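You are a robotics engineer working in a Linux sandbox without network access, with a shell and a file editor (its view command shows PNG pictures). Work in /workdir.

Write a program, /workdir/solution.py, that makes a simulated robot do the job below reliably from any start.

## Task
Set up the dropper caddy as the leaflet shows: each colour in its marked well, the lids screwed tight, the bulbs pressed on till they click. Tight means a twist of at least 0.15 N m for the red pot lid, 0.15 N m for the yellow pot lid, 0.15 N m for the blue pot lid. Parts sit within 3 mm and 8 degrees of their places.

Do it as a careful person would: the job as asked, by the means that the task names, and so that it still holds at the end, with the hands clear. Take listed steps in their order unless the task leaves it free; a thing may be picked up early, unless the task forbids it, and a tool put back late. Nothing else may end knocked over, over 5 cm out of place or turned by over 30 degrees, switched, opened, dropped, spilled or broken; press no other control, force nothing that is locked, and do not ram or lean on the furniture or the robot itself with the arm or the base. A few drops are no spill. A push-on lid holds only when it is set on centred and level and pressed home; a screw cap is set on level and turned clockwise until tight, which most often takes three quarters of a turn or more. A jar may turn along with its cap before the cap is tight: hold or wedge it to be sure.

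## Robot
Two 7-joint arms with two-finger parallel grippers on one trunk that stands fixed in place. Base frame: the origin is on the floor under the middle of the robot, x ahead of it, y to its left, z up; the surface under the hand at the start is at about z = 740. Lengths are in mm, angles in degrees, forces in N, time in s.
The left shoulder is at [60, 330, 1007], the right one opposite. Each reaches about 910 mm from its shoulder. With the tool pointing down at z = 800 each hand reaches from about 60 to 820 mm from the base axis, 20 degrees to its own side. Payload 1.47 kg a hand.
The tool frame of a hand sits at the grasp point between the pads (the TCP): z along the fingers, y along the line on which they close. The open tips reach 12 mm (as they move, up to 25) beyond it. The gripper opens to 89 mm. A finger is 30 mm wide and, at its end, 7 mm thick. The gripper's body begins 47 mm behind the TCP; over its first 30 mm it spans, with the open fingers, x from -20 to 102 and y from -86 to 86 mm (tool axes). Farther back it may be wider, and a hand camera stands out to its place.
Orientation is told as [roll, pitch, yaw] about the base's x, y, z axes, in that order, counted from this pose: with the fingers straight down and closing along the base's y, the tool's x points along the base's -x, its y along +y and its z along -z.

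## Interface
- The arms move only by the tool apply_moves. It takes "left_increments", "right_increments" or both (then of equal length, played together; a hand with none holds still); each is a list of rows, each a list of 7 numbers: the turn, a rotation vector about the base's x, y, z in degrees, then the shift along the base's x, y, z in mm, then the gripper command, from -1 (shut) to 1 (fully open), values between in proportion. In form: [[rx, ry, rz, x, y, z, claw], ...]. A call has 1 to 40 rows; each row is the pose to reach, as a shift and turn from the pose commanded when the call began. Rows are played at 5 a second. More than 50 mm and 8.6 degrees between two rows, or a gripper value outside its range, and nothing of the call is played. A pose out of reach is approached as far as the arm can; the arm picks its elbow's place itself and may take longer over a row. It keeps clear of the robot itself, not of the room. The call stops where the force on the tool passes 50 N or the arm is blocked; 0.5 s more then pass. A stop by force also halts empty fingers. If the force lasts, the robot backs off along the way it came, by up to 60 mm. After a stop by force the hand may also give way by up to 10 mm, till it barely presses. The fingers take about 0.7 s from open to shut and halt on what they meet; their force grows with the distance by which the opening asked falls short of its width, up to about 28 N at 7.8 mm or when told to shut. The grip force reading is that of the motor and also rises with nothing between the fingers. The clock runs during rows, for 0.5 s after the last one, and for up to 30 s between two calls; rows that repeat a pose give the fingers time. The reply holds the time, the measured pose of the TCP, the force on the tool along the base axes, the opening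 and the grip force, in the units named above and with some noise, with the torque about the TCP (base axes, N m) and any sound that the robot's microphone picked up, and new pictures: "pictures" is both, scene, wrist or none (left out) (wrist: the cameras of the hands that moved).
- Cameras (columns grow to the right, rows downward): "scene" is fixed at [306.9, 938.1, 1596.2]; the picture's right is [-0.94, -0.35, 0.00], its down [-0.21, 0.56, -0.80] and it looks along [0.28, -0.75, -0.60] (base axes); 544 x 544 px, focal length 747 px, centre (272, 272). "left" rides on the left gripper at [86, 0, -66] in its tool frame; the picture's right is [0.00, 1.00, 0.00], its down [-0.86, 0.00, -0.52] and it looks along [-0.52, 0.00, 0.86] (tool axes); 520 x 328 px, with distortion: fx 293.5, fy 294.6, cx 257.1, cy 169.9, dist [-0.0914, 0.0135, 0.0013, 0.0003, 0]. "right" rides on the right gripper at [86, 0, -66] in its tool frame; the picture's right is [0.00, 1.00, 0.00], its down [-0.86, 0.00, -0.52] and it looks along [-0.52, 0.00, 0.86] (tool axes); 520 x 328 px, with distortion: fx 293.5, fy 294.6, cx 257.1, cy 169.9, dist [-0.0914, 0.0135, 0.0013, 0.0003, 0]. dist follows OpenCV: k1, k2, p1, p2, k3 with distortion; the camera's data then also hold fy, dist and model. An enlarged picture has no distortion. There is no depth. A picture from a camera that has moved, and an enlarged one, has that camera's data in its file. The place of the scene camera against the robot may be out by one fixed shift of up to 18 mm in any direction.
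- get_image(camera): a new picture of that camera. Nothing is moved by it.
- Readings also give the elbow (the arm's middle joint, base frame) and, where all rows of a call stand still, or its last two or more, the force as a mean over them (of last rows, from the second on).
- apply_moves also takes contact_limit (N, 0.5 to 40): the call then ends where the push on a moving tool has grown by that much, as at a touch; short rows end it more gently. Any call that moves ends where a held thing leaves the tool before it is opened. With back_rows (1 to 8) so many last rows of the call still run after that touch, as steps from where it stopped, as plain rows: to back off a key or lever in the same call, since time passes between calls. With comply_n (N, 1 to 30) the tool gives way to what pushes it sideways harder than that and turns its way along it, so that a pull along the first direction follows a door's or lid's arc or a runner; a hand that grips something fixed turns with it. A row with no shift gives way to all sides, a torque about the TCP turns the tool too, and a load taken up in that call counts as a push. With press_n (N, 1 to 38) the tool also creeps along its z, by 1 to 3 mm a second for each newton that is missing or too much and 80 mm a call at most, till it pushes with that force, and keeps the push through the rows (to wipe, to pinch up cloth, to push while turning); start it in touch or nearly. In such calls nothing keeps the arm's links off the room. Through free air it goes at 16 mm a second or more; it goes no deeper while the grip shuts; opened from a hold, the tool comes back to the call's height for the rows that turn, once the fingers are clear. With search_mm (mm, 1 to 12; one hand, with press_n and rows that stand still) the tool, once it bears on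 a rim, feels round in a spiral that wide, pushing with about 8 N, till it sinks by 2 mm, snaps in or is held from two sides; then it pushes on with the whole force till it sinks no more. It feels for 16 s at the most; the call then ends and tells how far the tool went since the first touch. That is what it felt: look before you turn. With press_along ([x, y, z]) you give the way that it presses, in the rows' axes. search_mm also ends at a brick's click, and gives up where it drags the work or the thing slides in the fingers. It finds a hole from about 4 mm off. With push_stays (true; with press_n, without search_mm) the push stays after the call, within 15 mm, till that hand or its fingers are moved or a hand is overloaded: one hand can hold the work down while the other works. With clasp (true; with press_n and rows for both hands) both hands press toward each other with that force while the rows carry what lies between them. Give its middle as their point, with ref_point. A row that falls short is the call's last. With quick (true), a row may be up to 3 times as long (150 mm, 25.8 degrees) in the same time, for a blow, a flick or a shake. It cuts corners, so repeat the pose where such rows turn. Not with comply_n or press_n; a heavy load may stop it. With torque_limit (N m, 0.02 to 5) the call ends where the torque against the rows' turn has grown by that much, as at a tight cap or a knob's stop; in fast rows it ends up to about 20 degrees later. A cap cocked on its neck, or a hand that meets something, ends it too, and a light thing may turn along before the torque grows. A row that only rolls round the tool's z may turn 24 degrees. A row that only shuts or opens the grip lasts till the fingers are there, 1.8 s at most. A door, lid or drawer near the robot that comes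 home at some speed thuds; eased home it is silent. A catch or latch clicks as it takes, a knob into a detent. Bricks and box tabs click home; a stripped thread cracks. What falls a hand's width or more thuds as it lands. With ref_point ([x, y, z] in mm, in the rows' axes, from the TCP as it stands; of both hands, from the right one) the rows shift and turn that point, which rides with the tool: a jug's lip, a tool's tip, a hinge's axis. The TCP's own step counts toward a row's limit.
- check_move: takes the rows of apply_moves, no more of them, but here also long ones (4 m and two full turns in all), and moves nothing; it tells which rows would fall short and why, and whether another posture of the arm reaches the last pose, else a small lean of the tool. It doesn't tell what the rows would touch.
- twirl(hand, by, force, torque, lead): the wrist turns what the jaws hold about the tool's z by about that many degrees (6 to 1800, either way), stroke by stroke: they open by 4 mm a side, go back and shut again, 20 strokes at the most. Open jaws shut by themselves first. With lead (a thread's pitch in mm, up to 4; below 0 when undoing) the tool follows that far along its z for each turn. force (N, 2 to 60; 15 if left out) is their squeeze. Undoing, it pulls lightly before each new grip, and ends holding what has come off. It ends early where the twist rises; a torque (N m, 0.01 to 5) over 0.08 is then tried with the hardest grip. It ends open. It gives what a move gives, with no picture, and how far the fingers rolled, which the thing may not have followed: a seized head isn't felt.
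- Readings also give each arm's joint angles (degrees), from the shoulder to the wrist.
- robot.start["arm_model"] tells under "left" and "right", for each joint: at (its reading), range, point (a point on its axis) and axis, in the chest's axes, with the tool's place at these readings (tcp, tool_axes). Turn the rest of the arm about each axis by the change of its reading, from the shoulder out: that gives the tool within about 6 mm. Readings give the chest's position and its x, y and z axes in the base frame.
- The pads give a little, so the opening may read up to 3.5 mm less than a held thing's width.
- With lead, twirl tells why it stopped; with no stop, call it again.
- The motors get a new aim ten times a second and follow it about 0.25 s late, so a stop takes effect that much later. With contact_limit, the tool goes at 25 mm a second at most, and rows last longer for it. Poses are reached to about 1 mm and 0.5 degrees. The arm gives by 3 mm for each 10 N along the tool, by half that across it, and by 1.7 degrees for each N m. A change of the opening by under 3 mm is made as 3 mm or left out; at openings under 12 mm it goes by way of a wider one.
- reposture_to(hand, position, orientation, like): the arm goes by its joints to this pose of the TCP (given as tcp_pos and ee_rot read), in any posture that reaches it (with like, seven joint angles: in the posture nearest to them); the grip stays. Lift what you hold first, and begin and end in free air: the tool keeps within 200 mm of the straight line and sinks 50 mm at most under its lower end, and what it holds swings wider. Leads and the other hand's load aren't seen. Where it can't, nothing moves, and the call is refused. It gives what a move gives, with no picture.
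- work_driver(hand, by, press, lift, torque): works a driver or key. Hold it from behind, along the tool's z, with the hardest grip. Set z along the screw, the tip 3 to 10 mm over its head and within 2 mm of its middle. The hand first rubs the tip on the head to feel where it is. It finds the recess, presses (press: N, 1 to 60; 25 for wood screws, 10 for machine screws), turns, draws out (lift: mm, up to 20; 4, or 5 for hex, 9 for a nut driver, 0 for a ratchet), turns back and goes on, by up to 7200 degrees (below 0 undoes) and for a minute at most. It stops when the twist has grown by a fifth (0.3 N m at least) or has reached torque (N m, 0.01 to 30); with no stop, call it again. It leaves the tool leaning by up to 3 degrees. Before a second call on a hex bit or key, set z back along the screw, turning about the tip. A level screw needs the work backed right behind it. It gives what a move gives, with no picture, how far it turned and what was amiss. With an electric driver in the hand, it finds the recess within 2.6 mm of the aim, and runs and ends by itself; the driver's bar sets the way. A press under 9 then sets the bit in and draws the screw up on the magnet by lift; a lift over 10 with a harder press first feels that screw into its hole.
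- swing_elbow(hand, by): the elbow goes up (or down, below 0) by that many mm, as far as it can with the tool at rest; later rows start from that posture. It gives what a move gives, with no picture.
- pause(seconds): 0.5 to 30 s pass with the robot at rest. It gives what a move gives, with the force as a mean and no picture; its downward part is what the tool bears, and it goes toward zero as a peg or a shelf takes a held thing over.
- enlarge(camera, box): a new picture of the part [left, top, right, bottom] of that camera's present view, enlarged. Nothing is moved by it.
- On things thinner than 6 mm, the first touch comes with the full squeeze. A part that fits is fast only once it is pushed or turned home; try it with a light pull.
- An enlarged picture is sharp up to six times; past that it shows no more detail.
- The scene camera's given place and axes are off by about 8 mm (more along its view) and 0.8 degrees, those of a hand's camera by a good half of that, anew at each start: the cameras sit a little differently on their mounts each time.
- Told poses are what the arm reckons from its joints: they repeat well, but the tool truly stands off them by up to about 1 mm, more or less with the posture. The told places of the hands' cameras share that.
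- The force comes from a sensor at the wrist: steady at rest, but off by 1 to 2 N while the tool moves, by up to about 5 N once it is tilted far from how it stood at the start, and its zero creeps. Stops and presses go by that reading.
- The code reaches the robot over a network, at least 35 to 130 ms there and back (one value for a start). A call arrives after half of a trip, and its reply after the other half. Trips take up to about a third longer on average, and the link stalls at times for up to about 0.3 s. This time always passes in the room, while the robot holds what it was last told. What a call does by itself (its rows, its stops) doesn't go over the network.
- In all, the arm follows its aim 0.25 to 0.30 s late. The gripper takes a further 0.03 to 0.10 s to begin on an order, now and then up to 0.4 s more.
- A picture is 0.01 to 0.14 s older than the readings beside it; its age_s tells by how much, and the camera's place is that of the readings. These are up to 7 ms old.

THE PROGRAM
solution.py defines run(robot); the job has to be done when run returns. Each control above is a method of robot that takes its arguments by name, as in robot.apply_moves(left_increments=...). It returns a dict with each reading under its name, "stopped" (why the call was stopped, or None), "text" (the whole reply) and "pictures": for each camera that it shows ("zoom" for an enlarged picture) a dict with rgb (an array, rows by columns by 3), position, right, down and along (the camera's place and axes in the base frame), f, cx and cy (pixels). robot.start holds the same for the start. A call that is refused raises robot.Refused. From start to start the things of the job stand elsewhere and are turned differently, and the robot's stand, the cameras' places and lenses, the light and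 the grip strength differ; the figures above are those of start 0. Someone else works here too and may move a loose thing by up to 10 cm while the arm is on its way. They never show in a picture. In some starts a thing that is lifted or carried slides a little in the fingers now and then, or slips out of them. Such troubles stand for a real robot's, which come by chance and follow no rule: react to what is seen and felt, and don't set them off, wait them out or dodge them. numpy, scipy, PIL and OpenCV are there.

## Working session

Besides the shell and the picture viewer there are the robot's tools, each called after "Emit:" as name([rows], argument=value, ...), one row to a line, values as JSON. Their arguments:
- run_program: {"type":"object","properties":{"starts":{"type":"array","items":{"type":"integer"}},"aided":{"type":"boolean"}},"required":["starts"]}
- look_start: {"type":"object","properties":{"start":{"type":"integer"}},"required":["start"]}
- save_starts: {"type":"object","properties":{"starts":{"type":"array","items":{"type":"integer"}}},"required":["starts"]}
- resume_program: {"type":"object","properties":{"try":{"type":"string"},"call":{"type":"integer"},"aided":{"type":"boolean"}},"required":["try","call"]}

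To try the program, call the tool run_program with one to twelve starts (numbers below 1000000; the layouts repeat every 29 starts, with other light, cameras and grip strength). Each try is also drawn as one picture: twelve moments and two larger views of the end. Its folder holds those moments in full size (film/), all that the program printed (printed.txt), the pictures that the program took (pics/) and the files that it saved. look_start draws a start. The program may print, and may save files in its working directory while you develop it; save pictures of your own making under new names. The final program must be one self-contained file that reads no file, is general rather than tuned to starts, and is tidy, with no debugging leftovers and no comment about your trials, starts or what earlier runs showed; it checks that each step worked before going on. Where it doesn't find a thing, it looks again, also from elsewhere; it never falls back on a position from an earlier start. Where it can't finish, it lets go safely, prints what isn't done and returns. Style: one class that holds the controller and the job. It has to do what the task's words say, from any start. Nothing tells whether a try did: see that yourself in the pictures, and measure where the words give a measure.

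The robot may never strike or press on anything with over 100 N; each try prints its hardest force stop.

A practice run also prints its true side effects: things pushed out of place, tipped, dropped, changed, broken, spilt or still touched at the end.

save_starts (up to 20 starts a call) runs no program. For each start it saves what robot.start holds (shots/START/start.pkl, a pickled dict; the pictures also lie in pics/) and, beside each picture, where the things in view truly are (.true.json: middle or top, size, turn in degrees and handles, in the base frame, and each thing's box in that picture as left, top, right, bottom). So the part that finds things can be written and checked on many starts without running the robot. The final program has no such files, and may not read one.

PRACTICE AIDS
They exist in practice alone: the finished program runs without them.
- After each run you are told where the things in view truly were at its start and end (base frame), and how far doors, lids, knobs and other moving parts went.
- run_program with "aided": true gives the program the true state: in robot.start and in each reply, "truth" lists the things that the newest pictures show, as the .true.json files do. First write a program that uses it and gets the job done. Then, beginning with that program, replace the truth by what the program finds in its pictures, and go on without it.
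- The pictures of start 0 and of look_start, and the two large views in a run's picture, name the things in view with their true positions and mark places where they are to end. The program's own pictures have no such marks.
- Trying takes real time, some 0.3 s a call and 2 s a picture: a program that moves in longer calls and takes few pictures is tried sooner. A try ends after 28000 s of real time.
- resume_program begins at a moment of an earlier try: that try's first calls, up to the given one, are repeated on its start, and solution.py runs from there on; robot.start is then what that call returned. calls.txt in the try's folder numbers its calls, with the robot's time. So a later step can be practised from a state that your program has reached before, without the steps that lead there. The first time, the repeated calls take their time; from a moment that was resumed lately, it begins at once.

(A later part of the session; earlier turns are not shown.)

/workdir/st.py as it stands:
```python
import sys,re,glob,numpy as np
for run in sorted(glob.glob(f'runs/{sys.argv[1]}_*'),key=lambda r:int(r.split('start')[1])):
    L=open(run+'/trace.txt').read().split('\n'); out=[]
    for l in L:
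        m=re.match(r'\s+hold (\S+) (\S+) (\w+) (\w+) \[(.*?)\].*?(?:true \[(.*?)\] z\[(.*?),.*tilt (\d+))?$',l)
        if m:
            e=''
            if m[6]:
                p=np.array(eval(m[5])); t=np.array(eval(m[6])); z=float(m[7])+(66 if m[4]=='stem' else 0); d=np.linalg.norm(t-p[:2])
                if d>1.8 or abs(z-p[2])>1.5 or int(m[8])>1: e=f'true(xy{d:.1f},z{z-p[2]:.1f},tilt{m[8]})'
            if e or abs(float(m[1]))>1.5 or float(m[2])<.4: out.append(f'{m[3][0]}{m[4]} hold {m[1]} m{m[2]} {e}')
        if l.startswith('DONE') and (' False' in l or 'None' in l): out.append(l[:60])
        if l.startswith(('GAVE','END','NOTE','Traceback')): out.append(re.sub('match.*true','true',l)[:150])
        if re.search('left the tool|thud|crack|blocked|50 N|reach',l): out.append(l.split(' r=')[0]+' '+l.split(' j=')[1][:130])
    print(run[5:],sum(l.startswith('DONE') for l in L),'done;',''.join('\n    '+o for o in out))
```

Emit:
run_program(starts=[1,5,13,16], aided=true)

```text
start 1: the program ran to its end; ended at 635 s after 382 calls; force stops 0; side effects: none; picture: runs/022_start1/film.png
truly, at the start (base frame, mm): dropper caddy base middle [589.0, 36.0, 756.0], turned -18.0 degrees; red dye pot middle [582.0, 356.0, 779.0], turned -88.0 degrees; red dropper stem middle [718.0, -289.0, 796.0], turned -100.0 degrees; yellow dye pot middle [672.0, 353.0, 779.0], turned -98.0 degrees; yellow dropper stem middle [729.0, -228.0, 796.0], turned -100.0 degrees; blue dye pot middle [492.0, 360.0, 779.0], turned -89.0 degrees; blue dropper stem middle [740.0, -167.0, 796.0], turned -100.0 degrees; red pot lid middle [669.0, 265.0, 756.0], turned -92.0 degrees; red dropper bulb middle [555.0, -197.0, 769.0], turned -100.0 degrees; yellow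 pot lid middle [489.0, 272.0, 756.0], turned -92.0 degrees; yellow dropper bulb middle [627.0, -164.0, 769.0], turned -100.0 degrees; blue pot lid middle [579.0, 268.0, 756.0], turned -92.0 degrees; blue dropper bulb middle [612.0, -253.0, 769.0], turned -100.0 degrees; dropper tray middle [644.0, -213.0, 777.0], turned -100.0 degrees; pot tray middle [581.0, 313.0, 750.0], turned -92.0 degrees; yellow dough bead middle [569.0, -413.0, 762.0], turned -82.0 degrees
truly, at the end (base frame, mm): dropper caddy base middle [589.0, 35.0, 756.0], turned -18.0 degrees; red dye pot middle [512.0, 72.0, 786.0], turned -108.0 degrees; red dropper stem middle [513.0, 72.0, 809.0], turned -2.0 degrees; yellow dye pot middle [592.0, 45.0, 786.0], turned -108.0 degrees; yellow dropper stem middle [592.0, 46.0, 809.0], turned -112.0 degrees; blue dye pot middle [673.0, 18.0, 786.0], turned -110.0 degrees; blue dropper stem middle [673.0, 18.0, 809.0], turned -70.0 degrees; red pot lid middle [512.0, 72.0, 818.0], turned 98.0 degrees; red dropper bulb middle [513.0, 72.0, 867.0], turned -83.0 degrees; yellow pot lid middle [592.0, 45.0, 818.0], turned 131.0 degrees; yellow dropper bulb middle [592.0, 46.0, 867.0], turned -82.0 degrees; blue pot lid middle [673.0, 18.0, 818.0], turned 67.0 degrees; blue dropper bulb middle [663.0, 116.0, 755.0], turned -134.0 degrees; blue dough bead middle [564.0, -496.0, 762.0], turned -129.0 degrees; yellow dough bead middle [569.0, -413.0, 762.0], turned -82.0 degrees; blue dough bead middle [643.0, -498.0, 762.0], turned 12.0 degrees
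Not done: blue bulb

start 5: the program ran to its end; ended at 690 s after 417 calls; force stops 0; side effects: none; picture: runs/022_start5/film.png
truly, at the start (base frame, mm): dropper caddy base middle [655.0, -62.0, 756.0], turned 29.0 degrees; red dye pot middle [599.0, 247.0, 779.0], turned -84.0 degrees; red dropper stem middle [635.0, -383.0, 796.0], turned -95.0 degrees; yellow dye pot middle [689.0, 250.0, 779.0], turned -94.0 degrees; yellow dropper stem middle [641.0, -321.0, 796.0], turned -95.0 degrees; blue dye pot middle [509.0, 243.0, 779.0], turned -85.0 degrees; blue dropper stem middle [647.0, -259.0, 796.0], turned -95.0 degrees; red pot lid middle [692.0, 162.0, 756.0], turned -88.0 degrees; red dropper bulb middle [466.0, -304.0, 769.0], turned -95.0 degrees; yellow pot lid middle [513.0, 155.0, 756.0], turned -88.0 degrees; yellow dropper bulb middle [535.0, -266.0, 769.0], turned -95.0 degrees; blue pot lid middle [603.0, 159.0, 756.0], turned -88.0 degrees; blue dropper bulb middle [526.0, -355.0, 769.0], turned -95.0 degrees; dropper tray middle [556.0, -313.0, 777.0], turned -95.0 degrees; yellow dough bead middle [568.0, -513.0, 762.0], turned -82.0 degrees; green dough bead middle [642.0, -515.0, 762.0], turned -176.0 degrees
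truly, at the end (base frame, mm): dropper caddy base middle [576.0, -62.0, 756.0], turned 26.0 degrees; red dye pot middle [495.0, -91.0, 786.0], turned -154.0 degrees; red dropper stem middle [496.0, -91.0, 809.0], turned -16.0 degrees; yellow dye pot middle [572.0, -53.0, 786.0], turned -64.0 degrees; yellow dropper stem middle [572.0, -53.0, 809.0], turned -31.0 degrees; blue dye pot middle [648.0, -15.0, 786.0], turned -65.0 degrees; blue dropper stem middle [648.0, -15.0, 809.0], turned -134.0 degrees; red pot lid middle [495.0, -91.0, 818.0], turned 58.0 degrees; red dropper bulb middle [496.0, -91.0, 867.0], turned -76.0 degrees; yellow pot lid middle [572.0, -53.0, 818.0], turned 132.0 degrees; yellow dropper bulb middle [572.0, -53.0, 867.0], turned -74.0 degrees; blue pot lid middle [648.0, -15.0, 818.0], turned 18.0 degrees; blue dropper bulb middle [706.0, -98.0, 755.0], turned -161.0 degrees; green dough bead middle [642.0, -515.0, 762.0], turned -176.0 degrees; dropper tray middle [555.0, -313.0, 777.0], turned -96.0 degrees; bead tray middle [678.0, -555.0, 750.0], turned -90.0 degrees
Not done: blue bulb

start 13: the program ran to its end; ended at 723 s after 418 calls; force stops 0; side effects: none; picture: runs/022_start13/film.png
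truly, at the start (base frame, mm): dropper caddy base middle [586.0, 175.0, 756.0], turned -3.0 degrees; red dye pot middle [669.0, 432.0, 779.0], turned -88.0 degrees; red dropper stem middle [753.0, -178.0, 796.0], turned -85.0 degrees; yellow dye pot middle [759.0, 428.0, 779.0], turned -98.0 degrees; yellow dropper stem middle [748.0, -117.0, 796.0], turned -85.0 degrees; blue dye pot middle [579.0, 435.0, 779.0], turned -89.0 degrees; blue dropper stem middle [742.0, -55.0, 796.0], turned -85.0 degrees; red pot lid middle [755.0, 340.0, 756.0], turned -92.0 degrees; red dropper bulb middle [572.0, -133.0, 769.0], turned -85.0 degrees; yellow pot lid middle [575.0, 347.0, 756.0], turned -92.0 degrees; yellow dropper bulb middle [633.0, -82.0, 769.0], turned -85.0 degrees; blue pot lid middle [665.0, 344.0, 756.0], turned -92.0 degrees; blue dropper bulb middle [641.0, -172.0, 769.0], turned -85.0 degrees; blue dough bead middle [564.0, -396.0, 762.0], turned -129.0 degrees; counting frame base middle [633.0, -630.0, 758.0], turned -90.0 degrees; blue dough bead middle [643.0, -398.0, 762.0], turned 12.0 degrees
truly, at the end (base frame, mm): 
Not done: blue bulb

start 16: the program ran to its end; ended at 656 s after 374 calls; force stops 0; side effects: none; picture: runs/022_start16/film.png
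truly, at the start (base frame, mm): dropper caddy base middle [447.0, 150.0, 756.0], turned -130.0 degrees; red dye pot middle [568.0, 473.0, 779.0], turned -86.0 degrees; red dropper stem middle [705.0, -170.0, 796.0], turned -90.0 degrees; yellow dye pot middle [658.0, 473.0, 779.0], turned -96.0 degrees; yellow dropper stem middle [705.0, -108.0, 796.0], turned -90.0 degrees; blue dye pot middle [478.0, 472.0, 779.0], turned -87.0 degrees; blue dropper stem middle [704.0, -46.0, 796.0], turned -90.0 degrees; red pot lid middle [658.0, 385.0, 756.0], turned -90.0 degrees; red dropper bulb middle [529.0, -109.0, 769.0], turned -90.0 degrees; yellow pot lid middle [478.0, 384.0, 756.0], turned -90.0 degrees; yellow dropper bulb middle [594.0, -63.0, 769.0], turned -90.0 degrees; blue pot lid middle [568.0, 385.0, 756.0], turned -90.0 degrees; blue dropper bulb middle [594.0, -153.0, 769.0], turned -90.0 degrees; pot tray middle [568.0, 430.0, 750.0], turned -90.0 degrees; dropper tray middle [619.0, -108.0, 777.0], turned -90.0 degrees; yellow dough bead middle [519.0, -313.0, 762.0], turned -82.0 degrees
truly, at the end (base frame, mm): dropper caddy base middle [445.0, 142.0, 756.0], turned -91.0 degrees; red dye pot middle [456.0, 228.0, 786.0], turned -91.0 degrees; red dropper stem middle [457.0, 228.0, 809.0], turned -78.0 degrees; yellow dye pot middle [455.0, 143.0, 786.0], turned -1.0 degrees; yellow dropper stem middle [456.0, 143.0, 809.0], turned -76.0 degrees; blue dye pot middle [454.0, 58.0, 786.0], turned -1.0 degrees; blue dropper stem middle [455.0, 58.0, 809.0], turned -84.0 degrees; red pot lid middle [456.0, 228.0, 818.0], turned 74.0 degrees; red dropper bulb middle [457.0, 228.0, 867.0], turned -68.0 degrees; yellow pot lid middle [455.0, 143.0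, 818.0], turned 87.0 degrees; yellow dropper bulb middle [456.0, 143.0, 867.0], turned -66.0 degrees; blue pot lid middle [454.0, 58.0, 818.0], turned 1.0 degrees; blue dropper bulb middle [455.0, 58.0, 867.0], turned -56.0 degrees; blue dough bead middle [514.0, -396.0, 762.0], turned -129.0 degrees; pot tray middle [568.0, 430.0, 750.0], turned -90.0 degrees; yellow dough bead middle [519.0, -313.0, 762.0], turned -82.0 degrees
The caddy is set up.
```

```bash
cd /workdir && python3 st.py 022 | cut -c1-200; for s in 1 5 13; do echo == $s; awk '/INSTALL bulb blue/{f=1} f' runs/022_start$s/trace.txt | grep -v "^#.*snap" | grep -E "cand|NOTE|LOOK|INSTALL|plan" | cut -c1-190 | head -24; done
```

```text
022_start1 11 done; 
    NOTE {('bulb', 'blue'): 1, ('bulb', 'red'): 0, ('lid', 'red'): np.int64(0), ('pot', 'yellow'): np.int64(0), ('stem', 'yellow'): np.int64(0)}
    NOTE dropped pot yellow [672. 353. 787.]
    NOTE insert failed yellow pot [672.5, 353.2, 787.4] yaw -8.1 tilt 0.0 true [672.0, 354.0] z[745.0, 813.0] yaw -98.0 tilt 0
    NOTE failed ('pot', 'yellow') False
    NOTE look ('pot', 'yellow') True yellow pot [672.0, 353.3, 745.0] yaw -8.0 tilt 0.0 true [672.0, 354.0] z[745.0, 813.0] yaw -98.0 tilt 0
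    NOTE dropped lid red [668. 265. 844.]
    NOTE insert failed red lid [667.7, 265.0, 844.0] yaw -36.2 tilt 0.3 true [667.0, 265.0] z[745.0, 767.0] yaw -91.0 tilt 0
    NOTE failed ('lid', 'red') False
    NOTE look ('lid', 'red') True red lid [667.0, 264.3, 745.0] yaw 1.3 tilt 0.0 true [667.0, 265.0] z[745.0, 767.0] yaw -91.0 tilt 0
    NOTE faked cocked at 72.50104721615935
    NOTE failed ('lid', 'yellow') False
    #245 apply r t=449.3 p=[728.8, -227.8, 954.5] [3, 38, 5, 68, 5, 67, -48]  heard: thud
    NOTE dropped stem yellow [ 730. -227.  925.]
    NOTE insert failed yellow stem [729.6, -226.7, 925.2] yaw 53.7 tilt 0.0 true [729.0, -228.0] z[749.0, 842.0] yaw -96.0 tilt 0
    NOTE failed ('stem', 'yellow') False
    NOTE look ('stem', 'yellow') True yellow stem [728.8, -228.0, 815.0] yaw -2.7 tilt 0.0 true [729.0, -228.0] z[749.0, 842.0] yaw -96.0 tilt 0
    #297 apply r t=521.3 p=[555.6, -197.0, 916.6] [23, 11, -9, 112, 2, 57, -2]  heard: thud
    NOTE dropped bulb red [ 556. -197.  873.]
    NOTE insert failed red bulb [556.1, -197.2, 873.1] yaw 15.5 tilt 0.1 true [555.0, -197.0] z[745.0, 794.0] yaw -109.0 tilt 0
    NOTE failed ('bulb', 'red') False
    NOTE look ('bulb', 'red') True red bulb [555.4, -197.6, 745.0] yaw -18.3 tilt 0.0 true [555.0, -197.0] z[745.0, 794.0] yaw -109.0 tilt 0
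    NOTE dropped bulb blue [672.  18. 898.]
    NOTE insert failed blue bulb [671.7, 18.4, 897.6] yaw 29.7 tilt 0.2 true [663.0, 116.0] z[734.0, 777.0] yaw -134.0 tilt 90
    NOTE failed ('bulb', 'blue') False
    NOTE failed ('bulb', 'blue') False
    NOTE look ('bulb', 'blue') True blue bulb [680.1, 99.3, 756.9] yaw -79.5 tilt 94.0 true [663.0, 116.0] z[734.0, 777.0] yaw -134.0 tilt 90
    NOTE failed ('bulb', 'blue') False
    NOTE look ('bulb', 'blue') True blue bulb [679.9, 99.5, 757.1] yaw 8.4 tilt 93.6 true [663.0, 116.0] z[734.0, 777.0] yaw -134.0 tilt 90
    NOTE failed ('bulb', 'blue') False
022_start5 11 done; 
    NOTE {('bulb', 'blue'): 1, ('bulb', 'red'): 0, ('lid', 'red'): np.int64(1), ('pot', 'yellow'): np.int64(0), ('stem', 'yellow'): np.int64(1)}
    NOTE dropped pot yellow [689. 250. 813.]
    NOTE insert failed yellow pot [689.2, 250.4, 812.8] yaw -3.5 tilt 0.0 true [689.0, 250.0] z[745.0, 813.0] yaw -96.0 tilt 0
    NOTE failed ('pot', 'yellow') False
    NOTE look ('pot', 'yellow') True yellow pot [689.2, 250.4, 745.0] yaw -6.0 tilt 0.0 true [689.0, 250.0] z[745.0, 813.0] yaw -96.0 tilt 0
    NOTE dropped lid red [495. -93. 856.]
    NOTE insert failed red lid [495.1, -93.1, 856.3] yaw -43.7 tilt 0.1 true [496.0, -92.0] z[811.0, 833.0] yaw -120.0 tilt 0
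    NOTE failed ('lid', 'red') False
    NOTE faked cocked at 72.20034906071089
    NOTE failed ('lid', 'yellow') False
    NOTE dropped stem yellow [571. -54. 931.]
    NOTE insert failed yellow stem [571.4, -53.8, 931.5] yaw 28.5 tilt 0.3 true [571.0, -53.0] z[763.0, 856.0] yaw -31.0 tilt 0
    NOTE failed ('stem', 'yellow') False
    NOTE dropped bulb red [ 465. -304.  873.]
    NOTE insert failed red bulb [465.2, -304.4, 873.2] yaw 3.7 tilt 0.0 true [466.0, -304.0] z[745.0, 794.0] yaw -103.0 tilt 0
    NOTE failed ('bulb', 'red') False
    NOTE look ('bulb', 'red') True red bulb [466.4, -303.7, 745.0] yaw 0.4 tilt 0.0 true [466.0, -304.0] z[745.0, 794.0] yaw -103.0 tilt 0
    NOTE failed ('bulb', 'blue') False
    NOTE look ('bulb', 'blue') True blue bulb [526.8, -354.9, 745.0] yaw 4.2 tilt 0.0 true [526.0, -355.0] z[745.0, 794.0] yaw -96.0 tilt 0
    #382 apply r t=632.5 p=[646.0, -23.9, 952.8] [176, -68, -94, 55, -70, 100, 24]  right hand out of reach, approached as far as the arm can: row 21 (row 21: joint 1 at its end (
    NOTE dropped bulb blue [646. -24. 911.]
    NOTE insert failed blue bulb [645.7, -24.2, 910.7] yaw 27.3 tilt 0.1 true [706.0, -98.0] z[734.0, 777.0] yaw -161.0 tilt 90
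    #387 apply r t=639.0 p=[646.4, -25.0, 959.1] [176, -67, -93, 54, -69, 100, 24]  right hand out of reach, approached as far as the arm can: row 1 (row 1: joint 1 at its end (1 
    NOTE failed ('bulb', 'blue') False
    NOTE look ('bulb', 'blue') True blue bulb [713.6, -120.0, 757.6] yaw -95.4 tilt 92.2 true [706.0, -98.0] z[734.0, 777.0] yaw -161.0 tilt 90
    NOTE failed ('bulb', 'blue') False
    NOTE look ('bulb', 'blue') True blue bulb [713.8, -119.3, 759.1] yaw -132.5 tilt 94.7 true [706.0, -98.0] z[734.0, 777.0] yaw -161.0 tilt 90
    NOTE failed ('bulb', 'blue') False
022_start13 11 done; 
    NOTE {('bulb', 'blue'): 1, ('bulb', 'red'): 0, ('lid', 'red'): np.int64(0), ('pot', 'yellow'): np.int64(1), ('stem', 'yellow'): np.int64(0)}
    NOTE dropped pot yellow [496. 107. 827.]
    NOTE insert failed yellow pot [496.1, 106.5, 826.5] yaw -3.2 tilt 0.3 true [497.0, 106.0] z[752.0, 820.0] yaw -93.0 tilt 0
    NOTE failed ('pot', 'yellow') False
    NOTE dropped lid red [753. 340. 844.]
    NOTE insert failed red lid [753.4, 340.0, 844.5] yaw 46.0 tilt 0.0 true [754.0, 340.0] z[745.0, 767.0] yaw -86.0 tilt 0
    NOTE failed ('lid', 'red') False
    NOTE look ('lid', 'red') True red lid [753.3, 340.7, 745.0] yaw 4.5 tilt 0.0 true [754.0, 340.0] z[745.0, 767.0] yaw -86.0 tilt 0
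    NOTE faked cocked at 72.00157083859514
    NOTE failed ('lid', 'yellow') False
    #246 apply r t=483.1 p=[746.7, -117.4, 955.6] [20, 47, -6, 52, 5, 70, -2]  heard: thud
    NOTE dropped stem yellow [ 748. -117.  925.]
    NOTE insert failed yellow stem [747.6, -117.0, 925.2] yaw 17.6 tilt 0.0 true [748.0, -117.0] z[749.0, 842.0] yaw -78.0 tilt 0
    NOTE failed ('stem', 'yellow') False
    NOTE look ('stem', 'yellow') True yellow stem [748.4, -116.8, 815.0] yaw 0.5 tilt 0.0 true [748.0, -117.0] z[749.0, 842.0] yaw -78.0 tilt 0
    NOTE dropped bulb red [ 572. -134.  873.]
    NOTE insert failed red bulb [572.1, -133.6, 873.4] yaw 20.8 tilt 0.0 true [572.0, -133.0] z[745.0, 794.0] yaw -68.0 tilt 0
    NOTE failed ('bulb', 'red') False
    NOTE look ('bulb', 'red') True red bulb [572.1, -132.4, 745.0] yaw 6.5 tilt 0.0 true [572.0, -133.0] z[745.0, 794.0] yaw -68.0 tilt 0
    #355 apply r t=641.3 p=[581.6, 102.8, 941.2] [43, 48, -7, 52, 6, 81, -2]  heard: thud
    NOTE dropped bulb blue [581. 102. 898.]
    NOTE insert failed blue bulb [581.1, 102.4, 897.8] yaw 39.8 tilt 0.1 true [444.0, 233.0] z[737.0, 797.0] yaw 139.0 tilt 160
    NOTE failed ('bulb', 'blue') False
    NOTE failed ('bulb', 'blue') False
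    NOTE look ('bulb', 'blue') True blue bulb [448.3, 225.7, 725.7] yaw 37.6 tilt 0.0 true [444.0, 233.0] z[737.0, 797.0] yaw 139.0 tilt 160
    bbulb hold 0.0 m1 true(xy0.7,z13.5,tilt180)
    NOTE failed ('bulb', 'blue') False
    NOTE look ('bulb', 'blue') True blue bulb [725.7, 192.6, 725.5] yaw 29.1 tilt 0.0 true [726.0, 192.0] z[740.0, 789.0] yaw 106.0 tilt 180
    NOTE failed ('bulb', 'blue') False
022_start16 12 done; 
    NOTE {('bulb', 'blue'): 1, ('bulb', 'red'): 0, ('lid', 'red'): np.int64(0), ('pot', 'yellow'): np.int64(1), ('stem', 'yellow'): np.int64(0)}
    rpot hold 0.0 m1 true(xy2.6,z0.2,tilt0)
    NOTE dropped pot yellow [452. 142. 844.]
    NOTE insert failed yellow pot [452.3, 142.5, 844.1] yaw 49.9 tilt 0.0 true [455.0, 143.0] z[752.0, 820.0] yaw -41.0 tilt 0
    NOTE failed ('pot', 'yellow') False
    bpot hold 0.0 m1 true(xy2.3,z-0.2,tilt0)
    NOTE dropped lid red [656. 383. 844.]
    NOTE insert failed red lid [656.3, 383.3, 844.2] yaw 50.0 tilt 0.0 true [658.0, 385.0] z[745.0, 767.0] yaw -84.0 tilt 0
    NOTE failed ('lid', 'red') False
    NOTE look ('lid', 'red') True red lid [657.5, 384.4, 745.0] yaw 6.7 tilt 0.0 true [658.0, 385.0] z[745.0, 767.0] yaw -84.0 tilt 0
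    rlid hold 0.0 m1 true(xy3.0,z0.4,tilt1)
    ylid hold 0.0 m1 true(xy2.2,z0.3,tilt0)
    NOTE faked cocked at 72.6017453141879
    NOTE failed ('lid', 'yellow') False
    NOTE look ('caddy', None) True  caddy [443.7, 142.2, 772.0] yaw -89.9 tilt 0.0 true [444.0, 142.0] z[740.0, 772.0] yaw -90.0 tilt 0
    NOTE insert failed yellow lid [412.7, 150.9, 996.2] yaw 0.2 tilt 28.0 true [409.0, 150.0] z[983.0, 1029.0] yaw -73.0 tilt 28
    blid hold 0.0 m1 true(xy2.8,z0.2,tilt0)
    #240 apply r t=466.7 p=[704.8, -108.2, 955.8] [6, 37, 18, 71, -9, 64, -11]  heard: thud
    NOTE dropped stem yellow [ 706. -108.  926.]
    NOTE insert failed yellow stem [705.6, -107.7, 925.5] yaw 33.9 tilt 0.0 true [705.0, -108.0] z[749.0, 842.0] yaw -92.0 tilt 0
    NOTE failed ('stem', 'yellow') False
    NOTE look ('stem', 'yellow') True yellow stem [705.2, -108.3, 815.0] yaw -5.8 tilt 0.0 true [705.0, -108.0] z[749.0, 842.0] yaw -92.0 tilt 0
    NOTE dropped bulb red [ 530. -110.  873.]
    NOTE insert failed red bulb [530.0, -109.7, 873.5] yaw 25.3 tilt 0.4 true [530.0, -109.0] z[745.0, 794.0] yaw -97.0 tilt 0
    NOTE failed ('bulb', 'red') False
    NOTE look ('bulb', 'red') True red bulb [529.5, -108.5, 745.0] yaw 10.2 tilt 0.0 true [530.0, -109.0] z[745.0, 794.0] yaw -97.0 tilt 0
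    NOTE dropped bulb blue [454.  57. 898.]
    NOTE insert failed blue bulb [454.4, 56.7, 897.6] yaw 44.3 tilt 0.2 true [454.0, 57.0] z[844.0, 893.0] yaw -56.0 tilt 0
    NOTE failed ('bulb', 'blue') False
== 1
INSTALL bulb blue call 346
   plan [10.  8.] [-0. 30.]
NOTE dropped bulb blue [672.  18. 898.]
NOTE insert failed blue bulb [671.7, 18.4, 897.6] yaw 29.7 tilt 0.2 match 1.00 seen 1.00 true [663.0, 116.0] z[734.0, 777.0] yaw -134.0 tilt 90
NOTE failed ('bulb', 'blue') False
INSTALL bulb blue call 359
   plan [10. 30.] [-0. 30.]
NOTE failed ('bulb', 'blue') False
INSTALL bulb blue call 361
LOOK ('bulb', 'blue')
   cand blue bulb [665.2, 45.4, 785.0] yaw -6.6 tilt 90.0 match 0.91 seen 0.10 true [663.0, 116.0] z[734.0, 777.0] yaw -134.0 tilt 90
   cand blue bulb [697.5, 18.9, 784.5] yaw -5.9 tilt 90.0 match 0.44 seen 0.14 true [663.0, 116.0] z[734.0, 777.0] yaw -134.0 tilt 90
   cand blue bulb [680.7, 98.8, 759.4] yaw -84.2 tilt 90.0 match 0.76 seen 1.00 true [663.0, 116.0] z[734.0, 777.0] yaw -134.0 tilt 90
   cand blue bulb [680.6, 98.8, 759.3] yaw -75.3 tilt 90.0 match 0.74 seen 1.00 true [663.0, 116.0] z[734.0, 777.0] yaw -134.0 tilt 90
   cand blue bulb [680.7, 97.1, 765.2] yaw -122.3 tilt 90.0 match 0.70 seen 0.87 true [663.0, 116.0] z[734.0, 777.0] yaw -134.0 tilt 90
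   cand blue bulb [680.6, 97.0, 765.7] yaw 13.4 tilt 90.0 match 0.70 seen 0.86 true [663.0, 116.0] z[734.0, 777.0] yaw -134.0 tilt 90
NOTE look ('bulb', 'blue') True blue bulb [680.1, 99.3, 756.9] yaw -79.5 tilt 94.0 match 1.00 seen 1.00 true [663.0, 116.0] z[734.0, 777.0] yaw -134.0 tilt 90
   plan [ 70. 134.] [-1. 60.]
NOTE failed ('bulb', 'blue') False
INSTALL bulb blue call 370
LOOK ('bulb', 'blue')
   cand blue bulb [680.3, 99.9, 760.4] yaw 128.9 tilt 90.0 match 0.71 seen 1.00 true [663.0, 116.0] z[734.0, 777.0] yaw -134.0 tilt 90
   cand blue bulb [680.3, 99.9, 760.4] yaw 160.8 tilt 90.0 match 0.71 seen 1.00 true [663.0, 116.0] z[734.0, 777.0] yaw -134.0 tilt 90
NOTE look ('bulb', 'blue') True blue bulb [679.9, 99.5, 757.1] yaw 8.4 tilt 93.6 match 1.00 seen 1.00 true [663.0, 116.0] z[734.0, 777.0] yaw -134.0 tilt 90
== 5
INSTALL bulb blue call 339
   plan [10. 42.] [-0. 28.]
NOTE failed ('bulb', 'blue') False
INSTALL bulb blue call 341
LOOK ('bulb', 'blue')
   cand blue bulb [526.2, -355.5, 744.9] yaw -2.2 tilt 0.0 match 1.00 seen 0.22 true [526.0, -355.0] z[745.0, 794.0] yaw -96.0 tilt 0
   cand blue bulb [488.5, -355.2, 758.0] yaw -77.9 tilt 90.0 match 1.00 seen 0.16 true [526.0, -355.0] z[745.0, 794.0] yaw -96.0 tilt 0
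   cand blue bulb [526.8, -354.7, 746.1] yaw 2.0 tilt 0.0 match 1.00 seen 1.00 true [526.0, -355.0] z[745.0, 794.0] yaw -96.0 tilt 0
NOTE look ('bulb', 'blue') True blue bulb [526.8, -354.9, 745.0] yaw 4.2 tilt 0.0 match 0.51 seen 0.18 true [526.0, -355.0] z[745.0, 794.0] yaw -96.0 tilt 0
   plan [ 0. -3.] [-0. 28.]
NOTE dropped bulb blue [646. -24. 911.]
NOTE insert failed blue bulb [645.7, -24.2, 910.7] yaw 27.3 tilt 0.1 match 0.51 seen 0.18 true [706.0, -98.0] z[734.0, 777.0] yaw -161.0 tilt 90
NOTE failed ('bulb', 'blue') False
INSTALL bulb blue call 387
LOOK ('bulb', 'blue')
   cand blue bulb [625.5, -20.9, 785.0] yaw -147.0 tilt 90.0 match 0.94 seen 0.11 true [706.0, -98.0] z[734.0, 777.0] yaw -161.0 tilt 90
   cand blue bulb [629.8, -28.9, 785.0] yaw -150.7 tilt 90.0 match 0.76 seen 0.11 true [706.0, -98.0] z[734.0, 777.0] yaw -161.0 tilt 90
   cand blue bulb [623.0, -14.9, 785.0] yaw -157.7 tilt 90.0 match 1.00 seen 0.10 true [706.0, -98.0] z[734.0, 777.0] yaw -161.0 tilt 90
   cand blue bulb [623.8, -16.8, 785.0] yaw -153.4 tilt 90.0 match 0.73 seen 0.14 true [706.0, -98.0] z[734.0, 777.0] yaw -161.0 tilt 90
   cand blue bulb [714.7, -121.5, 751.4] yaw -102.4 tilt 90.0 match 0.77 seen 1.00 true [706.0, -98.0] z[734.0, 777.0] yaw -161.0 tilt 90
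   cand blue bulb [714.7, -121.4, 751.4] yaw -46.1 tilt 90.0 match 0.77 seen 1.00 true [706.0, -98.0] z[734.0, 777.0] yaw -161.0 tilt 90
NOTE look ('bulb', 'blue') True blue bulb [713.6, -120.0, 757.6] yaw -95.4 tilt 92.2 match 0.51 seen 0.18 true [706.0, -98.0] z[734.0, 777.0] yaw -161.0 tilt 90
   plan [ 90. 109.] [ -3. -47.]
NOTE failed ('bulb', 'blue') False
== 13
INSTALL bulb blue call 346
   plan [ 0. 15.] [-8. 40.]
NOTE dropped bulb blue [581. 102. 898.]
NOTE insert failed blue bulb [581.1, 102.4, 897.8] yaw 39.8 tilt 0.1 match 1.00 seen 1.00 true [444.0, 233.0] z[737.0, 797.0] yaw 139.0 tilt 160
NOTE failed ('bulb', 'blue') False
INSTALL bulb blue call 359
   plan [10. 40.] [-0. 40.]
NOTE failed ('bulb', 'blue') False
INSTALL bulb blue call 361
LOOK ('bulb', 'blue')
   cand blue bulb [448.3, 223.3, 733.5] yaw 7.1 tilt 0.0 match 0.82 seen 1.00 true [444.0, 233.0] z[737.0, 797.0] yaw 139.0 tilt 160
NOTE look ('bulb', 'blue') True blue bulb [448.3, 225.7, 725.7] yaw 37.6 tilt 0.0 match 1.00 seen 1.00 true [444.0, 233.0] z[737.0, 797.0] yaw 139.0 tilt 160
   plan [10. 55.] [-0. 40.]
NOTE failed ('bulb', 'blue') False
INSTALL bulb blue call 406
LOOK ('bulb', 'blue')
   cand blue bulb [576.4, 125.4, 785.0] yaw 60.2 tilt 90.0 match 1.00 seen 0.13 true [726.0, 192.0] z[740.0, 789.0] yaw 106.0 tilt 180
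   cand blue bulb [581.5, 76.5, 785.0] yaw -6.4 tilt 90.0 match 0.68 seen 0.16 true [726.0, 192.0] z[740.0, 789.0] yaw 106.0 tilt 180
   cand blue bulb [595.6, 124.5, 785.0] yaw 63.4 tilt 90.0 match 1.00 seen 0.13 true [726.0, 192.0] z[740.0, 789.0] yaw 106.0 tilt 180
   cand blue bulb [580.1, 125.2, 785.0] yaw 43.3 tilt 90.0 match 1.00 seen 0.14 true [726.0, 192.0] z[740.0, 789.0] yaw 106.0 tilt 180
   cand blue bulb [721.8, 190.3, 738.6] yaw -1.8 tilt 0.0 match 0.59 seen 1.00 true [726.0, 192.0] z[740.0, 789.0] yaw 106.0 tilt 180
   cand blue bulb [752.8, 209.8, 755.0] yaw -18.9 tilt 90.0 match 0.46 seen 1.00 true [726.0, 192.0] z[740.0, 789.0] yaw 106.0 tilt 180
NOTE look ('bulb', 'blue') True blue bulb [725.7, 192.6, 725.5] yaw 29.1 tilt 0.0 match 1.00 seen 1.00 true [726.0, 192.0] z[740.0, 789.0] yaw 106.0 tilt 180
   plan [30. 38.] [-0. 40.]
```

```bash
cd /workdir && awk '/INSTALL bulb red/{f=1} f' runs/022_start5/trace.txt | grep -v "cand\|snap" | sed -E 's/F=.*j=/j=/; s/match/m/' | cut -c1-175 | awk '/INSTALL bulb yellow/{g=1} g' | head -75
```

```text
INSTALL bulb yellow call 322
   plan [0. 8.] [-0. 28.]
#323 apply r t=568.7 p=[535.4, -266.7, 843.3] r=[-0.2, -0.3, -172.0] j=[39, 14, -32, 124, 11, 45, -8]  
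   fit yellow bulb [535.0, -265.5, 745.0] yaw -2.2 tilt 0.0 m 0.98 seen 1.00 true [535.0, -266.0] z[745.0, 794.0] yaw -96.0 tilt 0
#325 apply r t=571.8 p=[534.4, -265.4, 788.3] r=[0.0, 0.2, -172.5] j=[36, 21, -29, 126, 16, 36, -11] {'contact_limit': 5} 
   fit yellow bulb [534.0, -265.7, 745.0] yaw -2.2 tilt 0.0 m 0.81 seen 1.00 true [535.0, -266.0] z[745.0, 794.0] yaw -96.0 tilt 0
#327 apply r t=574.0 p=[534.5, -264.9, 788.3] r=[0.0, 0.2, -172.5] j=[36, 21, -29, 126, 16, 36, -11]  
#328 apply r t=575.8 p=[534.0, -264.5, 804.3] r=[0.0, 0.2, -172.5] j=[37, 18, -30, 126, 14, 39, -10]  
#329 apply r t=577.1 p=[534.0, -264.4, 804.2] r=[0.0, 0.2, -172.5] j=[37, 18, -30, 126, 14, 39, -10]  
#330 apply r t=580.9 p=[571.3, -53.4, 941.0] r=[-0.2, 0.3, -151.6] j=[47, 24, -23, 92, 10, 66, -6]  
   fit  caddy [575.9, -61.1, 772.0] yaw 26.4 tilt 0.0 m 0.99 seen 0.32 true [576.0, -62.0] z[740.0, 772.0] yaw 26.0 tilt 0
   fit yellow stem [571.2, -53.9, 829.0] yaw 28.5 tilt 0.0 m 0.89 seen 0.43 true [571.0, -54.0] z[763.0, 856.0] yaw -31.0 tilt 0
   hold 0.0 1 yellow bulb [570.8, -53.5, 897.7] yaw 28.4 tilt 0.2 m 0.95 seen 1.00 true [571.0, -54.0] z[898.0, 947.0] yaw -74.0 tilt 0
#333 apply r t=583.8 p=[571.3, -53.1, 902.9] r=[0.2, -0.2, -151.5] j=[47, 26, -22, 95, 11, 62, -7] {'contact_limit': 4} 
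   fit  caddy [575.6, -61.4, 772.0] yaw 26.3 tilt 0.0 m 0.99 seen 0.26 true [576.0, -62.0] z[740.0, 772.0] yaw 26.0 tilt 0
#335 apply r t=585.8 p=[571.2, -52.8, 887.1] r=[0.2, 0.4, -151.6] j=[47, 27, -22, 97, 11, 58, -7] {'contact_limit': 4} stopped in row 6 (right hand): TOUCH; 's line, as far al
INSERT yellow bulb [570.9, -53.1, 843.8] yaw 28.4 tilt 0.3 m 0.95 seen 1.00 true [571.0, -53.0] z[844.0, 893.0] yaw -74.0 tilt 0
#337 apply r t=589.6 p=[573.0, -52.3, 886.1] r=[0.1, 0.8, -151.6] j=[46, 27, -21, 97, 11, 58, -7]  
#338 apply r t=591.0 p=[571.6, -52.6, 931.3] r=[0.1, 0.3, -151.6] j=[46, 24, -21, 93, 10, 65, -6]  
   fit yellow bulb [571.7, -53.2, 843.0] yaw 28.4 tilt 0.0 m 0.99 seen 0.70 true [572.0, -53.0] z[843.0, 892.0] yaw -74.0 tilt 0
DONE ('bulb', 'yellow') True
INSTALL bulb blue call 339
   plan [10. 42.] [-0. 28.]
#340 apply r t=594.0 p=[604.8, 167.6, 844.2] r=[-0.2, 10.1, -138.0] j=[49, 57, -14, 55, 13, 59, -5]  
   fit blue bulb [606.0, 168.5, 745.0] yaw 0.2 tilt 0.0 m 0.00 seen 1.00 true [526.0, -355.0] z[745.0, 794.0] yaw -96.0 tilt 0
NOTE failed ('bulb', 'blue') False
INSTALL bulb blue call 341
LOOK ('bulb', 'blue')
#342 apply r t=597.1 p=[560.9, 168.6, 1022.4] r=[0.2, 28.1, -179.5] j=[71, 37, -32, 70, -3, 58, 49]  
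#345 apply r t=599.0 p=[450.7, 168.4, 1022.4] r=[0.0, 28.0, -180.0] j=[89, 23, -37, 90, -12, 56, 62]  
#349 apply r t=601.0 p=[513.5, 229.3, 1022.4] r=[0.0, 27.9, 179.8] j=[75, 44, -32, 58, -1, 66, 55]  
#353 apply r t=603.4 p=[560.4, 48.6, 1022.2] r=[0.0, 27.9, 179.9] j=[77, 18, -40, 99, -9, 46, 46]  
#356 apply r t=605.9 p=[585.1, -189.8, 1022.4] r=[0.0, 28.0, -179.9] j=[66, -7, -48, 123, -23, 37, 33]  
#361 apply r t=609.1 p=[535.0, 0.7, 1022.0] r=[0.0, 28.0, -179.9] j=[72, 5, -33, 111, -21, 44, 52]  
#365 apply r t=612.1 p=[454.7, -299.8, 1022.5] r=[0.1, 28.1, -179.9] j=[52, -47, -39, 147, -46, 52, 39]  
#371 apply r t=614.7 p=[411.4, -274.3, 962.2] r=[0.0, 28.1, -179.9] j=[48, -50, -36, 160, -52, 46, 48]  
#373 apply r t=616.7 p=[411.8, -434.7, 962.5] r=[-0.1, 28.0, 179.7] j=[36, -62, -54, 157, -57, 51, 21]  
   fit blue bulb [526.7, -354.8, 745.7] yaw 4.3 tilt 0.1 m 1.00 seen 1.00 true [526.0, -355.0] z[745.0, 794.0] yaw -96.0 tilt 0
   fit blue bulb [526.8, -354.9, 745.7] yaw 4.2 tilt 0.0 m 1.00 seen 1.00 true [526.0, -355.0] z[745.0, 794.0] yaw -96.0 tilt 0
   fit  caddy [576.8, -60.0, 772.0] yaw 26.4 tilt 0.0 m 0.99 seen 0.38 true [576.0, -62.0] z[740.0, 772.0] yaw 26.0 tilt 0
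NOTE look ('bulb', 'blue') True blue bulb [526.8, -354.9, 745.0] yaw 4.2 tilt 0.0 m 0.51 seen 0.18 true [526.0, -355.0] z[745.0, 794.0] yaw -96.0 tilt 0
   plan [ 0. -3.] [-0. 28.]
#375 apply r t=619.6 p=[527.0, -355.2, 844.5] r=[0.0, -0.2, 177.0] j=[107, -32, -106, 124, -39, 54, 28]  
   fit blue bulb [526.3, -355.1, 745.0] yaw 4.2 tilt 0.0 m 1.00 seen 1.00 true [526.0, -355.0] z[745.0, 794.0] yaw -96.0 tilt 0
#377 apply r t=622.9 p=[526.4, -354.9, 788.4] r=[0.0, 0.1, 177.0] j=[114, -37, -115, 126, -47, 47, 33] {'contact_limit': 5} 
   fit blue bulb [525.8, -355.3, 745.0] yaw 4.2 tilt 0.0 m 0.99 seen 1.00 true [526.0, -355.0] z[745.0, 794.0] yaw -96.0 tilt 0
#379 apply r t=624.5 p=[526.4, -354.9, 788.4] r=[0.0, 0.1, 177.0] j=[114, -37, -115, 126, -47, 47, 33]  
#380 apply r t=626.3 p=[526.1, -355.0, 803.9] r=[0.1, 0.1, 177.0] j=[112, -35, -112, 126, -45, 49, 32]  
#381 apply r t=627.5 p=[526.2, -355.0, 803.8] r=[0.1, 0.1, 177.0] j=[112, -35, -112, 126, -45, 49, 32]  
#382 apply r t=632.5 p=[646.0, -23.9, 952.8] r=[0.0, 0.0, -152.6] j=[176, -68, -94, 55, -70, 100, 24]  right hand out of reach, approached as far as the arm can: row 21 (row 2
#383 apply r t=633.9 p=[646.3, -23.8, 954.1] r=[0.0, 0.0, -152.7] j=[176, -68, -94, 55, -70, 100, 24]  
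#384 pause r t=635.5 p=[646.3, -23.9, 954.1] r=[0.0, 0.0, -152.7] j=[176, -68, -94, 55, -70, 100, 24] {'seconds': 1} 
#385 apply r t=636.9 p=[646.3, -23.9, 954.1] r=[0.0, 0.0, -152.7] j=[176, -68, -94, 55, -70, 100, 24]  
NOTE dropped bulb blue [646. -24. 911.]
NOTE insert failed blue bulb [645.7, -24.2, 910.7] yaw 27.3 tilt 0.1 m 0.51 seen 0.18 true [706.0, -98.0] z[734.0, 777.0] yaw -161.0 tilt 90
#386 apply r t=638.2 p=[646.3, -23.8, 954.1] r=[0.0, 0.0, -152.7] j=[176, -68, -94, 55, -70, 100, 24]  
#387 apply r t=639.0 p=[646.4, -25.0, 959.1] r=[0.0, 0.0, -152.7] j=[176, -67, -93, 54, -69, 100, 24]  right hand out of reach, approached as far as the arm can: row 1 (row 1:
NOTE failed ('bulb', 'blue') False
INSTALL bulb blue call 387
LOOK ('bulb', 'blue')
#388 apply r t=641.6 p=[600.4, -24.3, 1020.7] r=[-0.2, 28.1, -180.0] j=[151, -55, -84, 98, -81, 81, 73]  
#393 apply r t=647.8 p=[599.4, -41.3, 962.0] r=[-0.1, 28.0, 180.0] j=[147, -58, -87, 105, -86, 77, 76]  
#395 apply r t=649.8 p=[599.1, -201.7, 962.4] r=[0.1, 28.1, 179.9] j=[117, -63, -78, 121, -86, 73, 65]  
   fit blue bulb [713.6, -120.0, 757.6] yaw -95.4 tilt 92.2 m 0.72 seen 1.00 true [706.0, -98.0] z[734.0, 777.0] yaw -161.0 tilt 90
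   fit  caddy [576.2, -61.6, 772.0] yaw 26.5 tilt 0.0 m 1.00 seen 0.41 true [576.0, -62.0] z[740.0, 772.0] yaw 26.0 tilt 0
NOTE look ('bulb', 'blue') True blue bulb [713.6, -120.0, 757.6] yaw -95.4 tilt 92.2 m 0.51 seen 0.18 true [706.0, -98.0] z[734.0, 777.0] yaw -161.0 tilt 90
#397 apply r t=653.4 p=[369.6, -495.0, 1010.0] r=[-0.1, 0.0, -179.9] j=[69, -79, -53, 127, -56, 111, 26]  
#398 repos r t=655.4 p=[369.8, -494.7, 1010.2] r=[-0.1, -0.1, -179.8] j=[6, -28, -29, 133, -14, 73, -15] {'position': [370.0, -495.0, 1010.0], 'orientation': [0, 0, 180], 'lik
   plan [ 90. 109.] [ -3. -47.]
#399 apply r t=659.6 p=[702.3, -87.1, 827.5] r=[0.1, -2.3, -71.2] j=[26, 53, -8, 60, 4, 66, -89]  
   fit blue bulb [713.4, -119.2, 757.6] yaw -95.4 tilt 92.2 m 0.92 seen 1.00 true [706.0, -98.0] z[734.0, 777.0] yaw -161.0 tilt 90
#401 apply r t=662.7 p=[702.0, -86.4, 772.6] r=[-0.2, -2.0, -71.2] j=[25, 58, -7, 62, 4, 61, -89] {'contact_limit': 5} 
   fit blue bulb [713.3, -117.5, 757.6] yaw -94.4 tilt 92.2 m 0.40 seen 1.00 true [706.0, -98.0] z[734.0, 777.0] yaw -161.0 tilt 90
#403 apply r t=663.8 p=[701.4, -87.0, 828.3] r=[-0.1, -2.0, -71.2] j=[25, 53, -7, 60, 4, 67, -89]  
NOTE failed ('bulb', 'blue') False
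```

```bash
cd /workdir && cat > /tmp/sv.py <<'E'
import re,glob,numpy as np,collections
tr=collections.defaultdict(list); fa=collections.defaultdict(list)
for f in sorted(glob.glob('runs/018*/trace.txt')+glob.glob('runs/019*/trace.txt')+glob.glob('runs/02[12]*/trace.txt')):
    for l in open(f):
        if l.startswith('INSTALL'): break
        m=re.match(r'\s+cand (\w*) (\w+) \[(.*?)\].*match (\S+) seen (\S+) true \[(.*?)\]',l)
        if m:
            d=np.linalg.norm(np.array(eval(m[3]))[:2]-eval(m[6]))
            if float(m[5])>0.5 and float(m[4])>0.55: (tr if d<35 else fa)[m[2]].append((float(m[4]),float(m[5]),f[5:-10],m[1],m[3]))
for k in tr: print(k,len(tr[k]),np.percentile([t[0] for t in tr[k]],[0,2,5,10,50]))
for k in fa:
    for t in fa[k]: print('false',k,t)
E
python3 /tmp/sv.py
```

```text
bulb 76 [0.86   0.915  0.9925 1.     1.    ]
caddy 52 [0.84   0.8514 0.9365 0.98   0.995 ]
stem 78 [0.71   0.7154 0.72   0.75   0.81  ]
lid 79 [0.72   0.7668 0.878  0.988  1.    ]
pot 159 [0.6    0.7232 0.74   0.84   1.    ]
false bulb (0.56, 1.0, '018_start12', 'red', '667.9, -303.5, 745.3')
false bulb (0.64, 0.81, '018_start12', 'yellow', '520.0, -303.1, 744.9')
false bulb (0.63, 0.87, '018_start16', 'yellow', '524.5, -302.2, 745.1')
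false bulb (0.64, 0.88, '018_start35', 'blue', '666.5, 217.6, 745.6')
false bulb (0.58, 1.0, '019_start3', 'yellow', '522.5, -304.4, 745.2')
false bulb (0.56, 1.0, '021_start5', 'blue', '596.6, 146.4, 745.3')
false bulb (0.63, 0.87, '022_start16', 'yellow', '524.5, -302.3, 745.1')
false bulb (0.56, 1.0, '022_start5', 'blue', '596.5, 146.7, 745.2')
```

```bash
cd /workdir && cat > /tmp/tv.py <<'E'
import re,glob,numpy as np,collections
for f in sorted(glob.glob('runs/018*/trace.txt')+glob.glob('runs/019*/trace.txt')+glob.glob('runs/02[12]*/trace.txt')):
    L=open(f).read().split('\n'); key=None; out=[]
    for i,l in enumerate(L):
        if l.startswith('LOOK'): key=eval(l[5:]); 
        if l.startswith('NOTE look'): key=None
        if key and key[0]!='caddy' and l.startswith(f'   fit {key[1]} {key[0]}') and 'snap' in L[i-1]:
            m=re.match(r'\s+fit (\w*) (\w+) \[(.*?)\] yaw \S+ tilt (\S+) match (\S+) seen (\S+) true \[(.*?)\].*tilt (\d+)',l)
            p=np.array(eval(m[3])); d=np.linalg.norm(p[:2]-eval(m[7]))
            out.append(f'{m[2]} m{m[5]} z{p[2]:.0f} d{d:.0f} t{float(m[4]):.0f}/{m[8]}')
    if out: print(f[5:-10],' | '.join(out))
E
python3 /tmp/tv.py
```

```text
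019_start0 pot m0.97 z742 d1 t1/0 | lid m1.00 z746 d2 t3/0 | lid m1.00 z746 d2 t3/0 | lid m0.99 z746 d1 t2/0 | lid m0.98 z746 d2 t4/0 | stem m0.78 z784 d20 t80/83
019_start13 pot m1.00 z741 d1 t0/0 | lid m0.82 z749 d0 t7/180 | lid m0.83 z749 d1 t6/180 | lid m0.75 z749 d1 t6/180 | stem m0.80 z755 d32 t74/105 | stem m0.78 z755 d32 t74/105 | stem m0.73 z754 d32 t74/105
019_start18 pot m0.48 z764 d18 t18/112 | pot m0.58 z747 d14 t12/112 | pot m0.99 z791 d31 t112/112 | pot m0.49 z746 d14 t8/112 | pot m0.58 z747 d14 t12/112 | lid m0.74 z745 d0 t1/0
019_start19 pot m0.95 z770 d34 t90/90 | pot m0.92 z769 d34 t89/90 | pot m0.94 z769 d34 t89/90 | lid m0.94 z746 d1 t3/0 | bulb m1.00 z745 d0 t1/0
019_start3 pot m0.93 z766 d34 t88/90 | pot m0.94 z767 d34 t90/90 | pot m0.91 z767 d34 t90/90 | bulb m1.00 z746 d0 t0/0
019_start8 pot m0.70 z771 d33 t74/62 | pot m0.75 z771 d33 t74/62 | pot m0.76 z771 d33 t74/62 | lid m0.89 z747 d1 t3/0 | stem m1.00 z755 d19 t82/83 | stem m0.99 z756 d20 t84/83 | stem m0.99 z755 d19 t83/83
021_start0 pot m1.00 z748 d2 t2/0 | stem m0.92 z818 d0 t0/0 | stem m0.91 z752 d19 t82/83 | stem m0.92 z750 d18 t85/83 | stem m0.87 z747 d18 t86/83
021_start15 pot m0.99 z745 d1 t1/0 | pot m1.00 z745 d1 t0/0 | stem m0.93 z816 d0 t0/0 | bulb m0.28 z758 d542 t86/0
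021_start17 lid m1.00 z746 d1 t1/0 | stem m0.94 z816 d1 t0/0 | bulb m0.42 z783 d25 t92/0 | bulb m0.17 z757 d540 t94/0 | bulb m0.26 z731 d522 t13/0
021_start5 lid m0.98 z745 d1 t2/0 | bulb m1.00 z746 d1 t0/0 | bulb m1.00 z746 d1 t0/0
022_start1 pot m1.00 z747 d1 t0/0 | lid m1.00 z746 d1 t3/0 | stem m0.81 z816 d0 t1/0 | bulb m0.87 z745 d1 t1/0 | bulb m0.67 z757 d24 t94/90 | bulb m0.68 z757 d24 t94/90
022_start13 lid m0.99 z745 d0 t3/0 | stem m0.93 z816 d1 t1/0 | bulb m1.00 z746 d1 t1/0 | bulb m0.79 z726 d9 t2/160 | bulb m0.69 z726 d1 t0/180
022_start16 lid m0.85 z745 d1 t3/0 | stem m0.92 z816 d0 t1/0 | bulb m1.00 z745 d1 t0/0
022_start5 pot m1.00 z746 d1 t1/0 | bulb m1.00 z746 d1 t0/0 | bulb m1.00 z746 d1 t0/0 | bulb m0.72 z758 d23 t92/90 | bulb m0.74 z759 d23 t95/90
```

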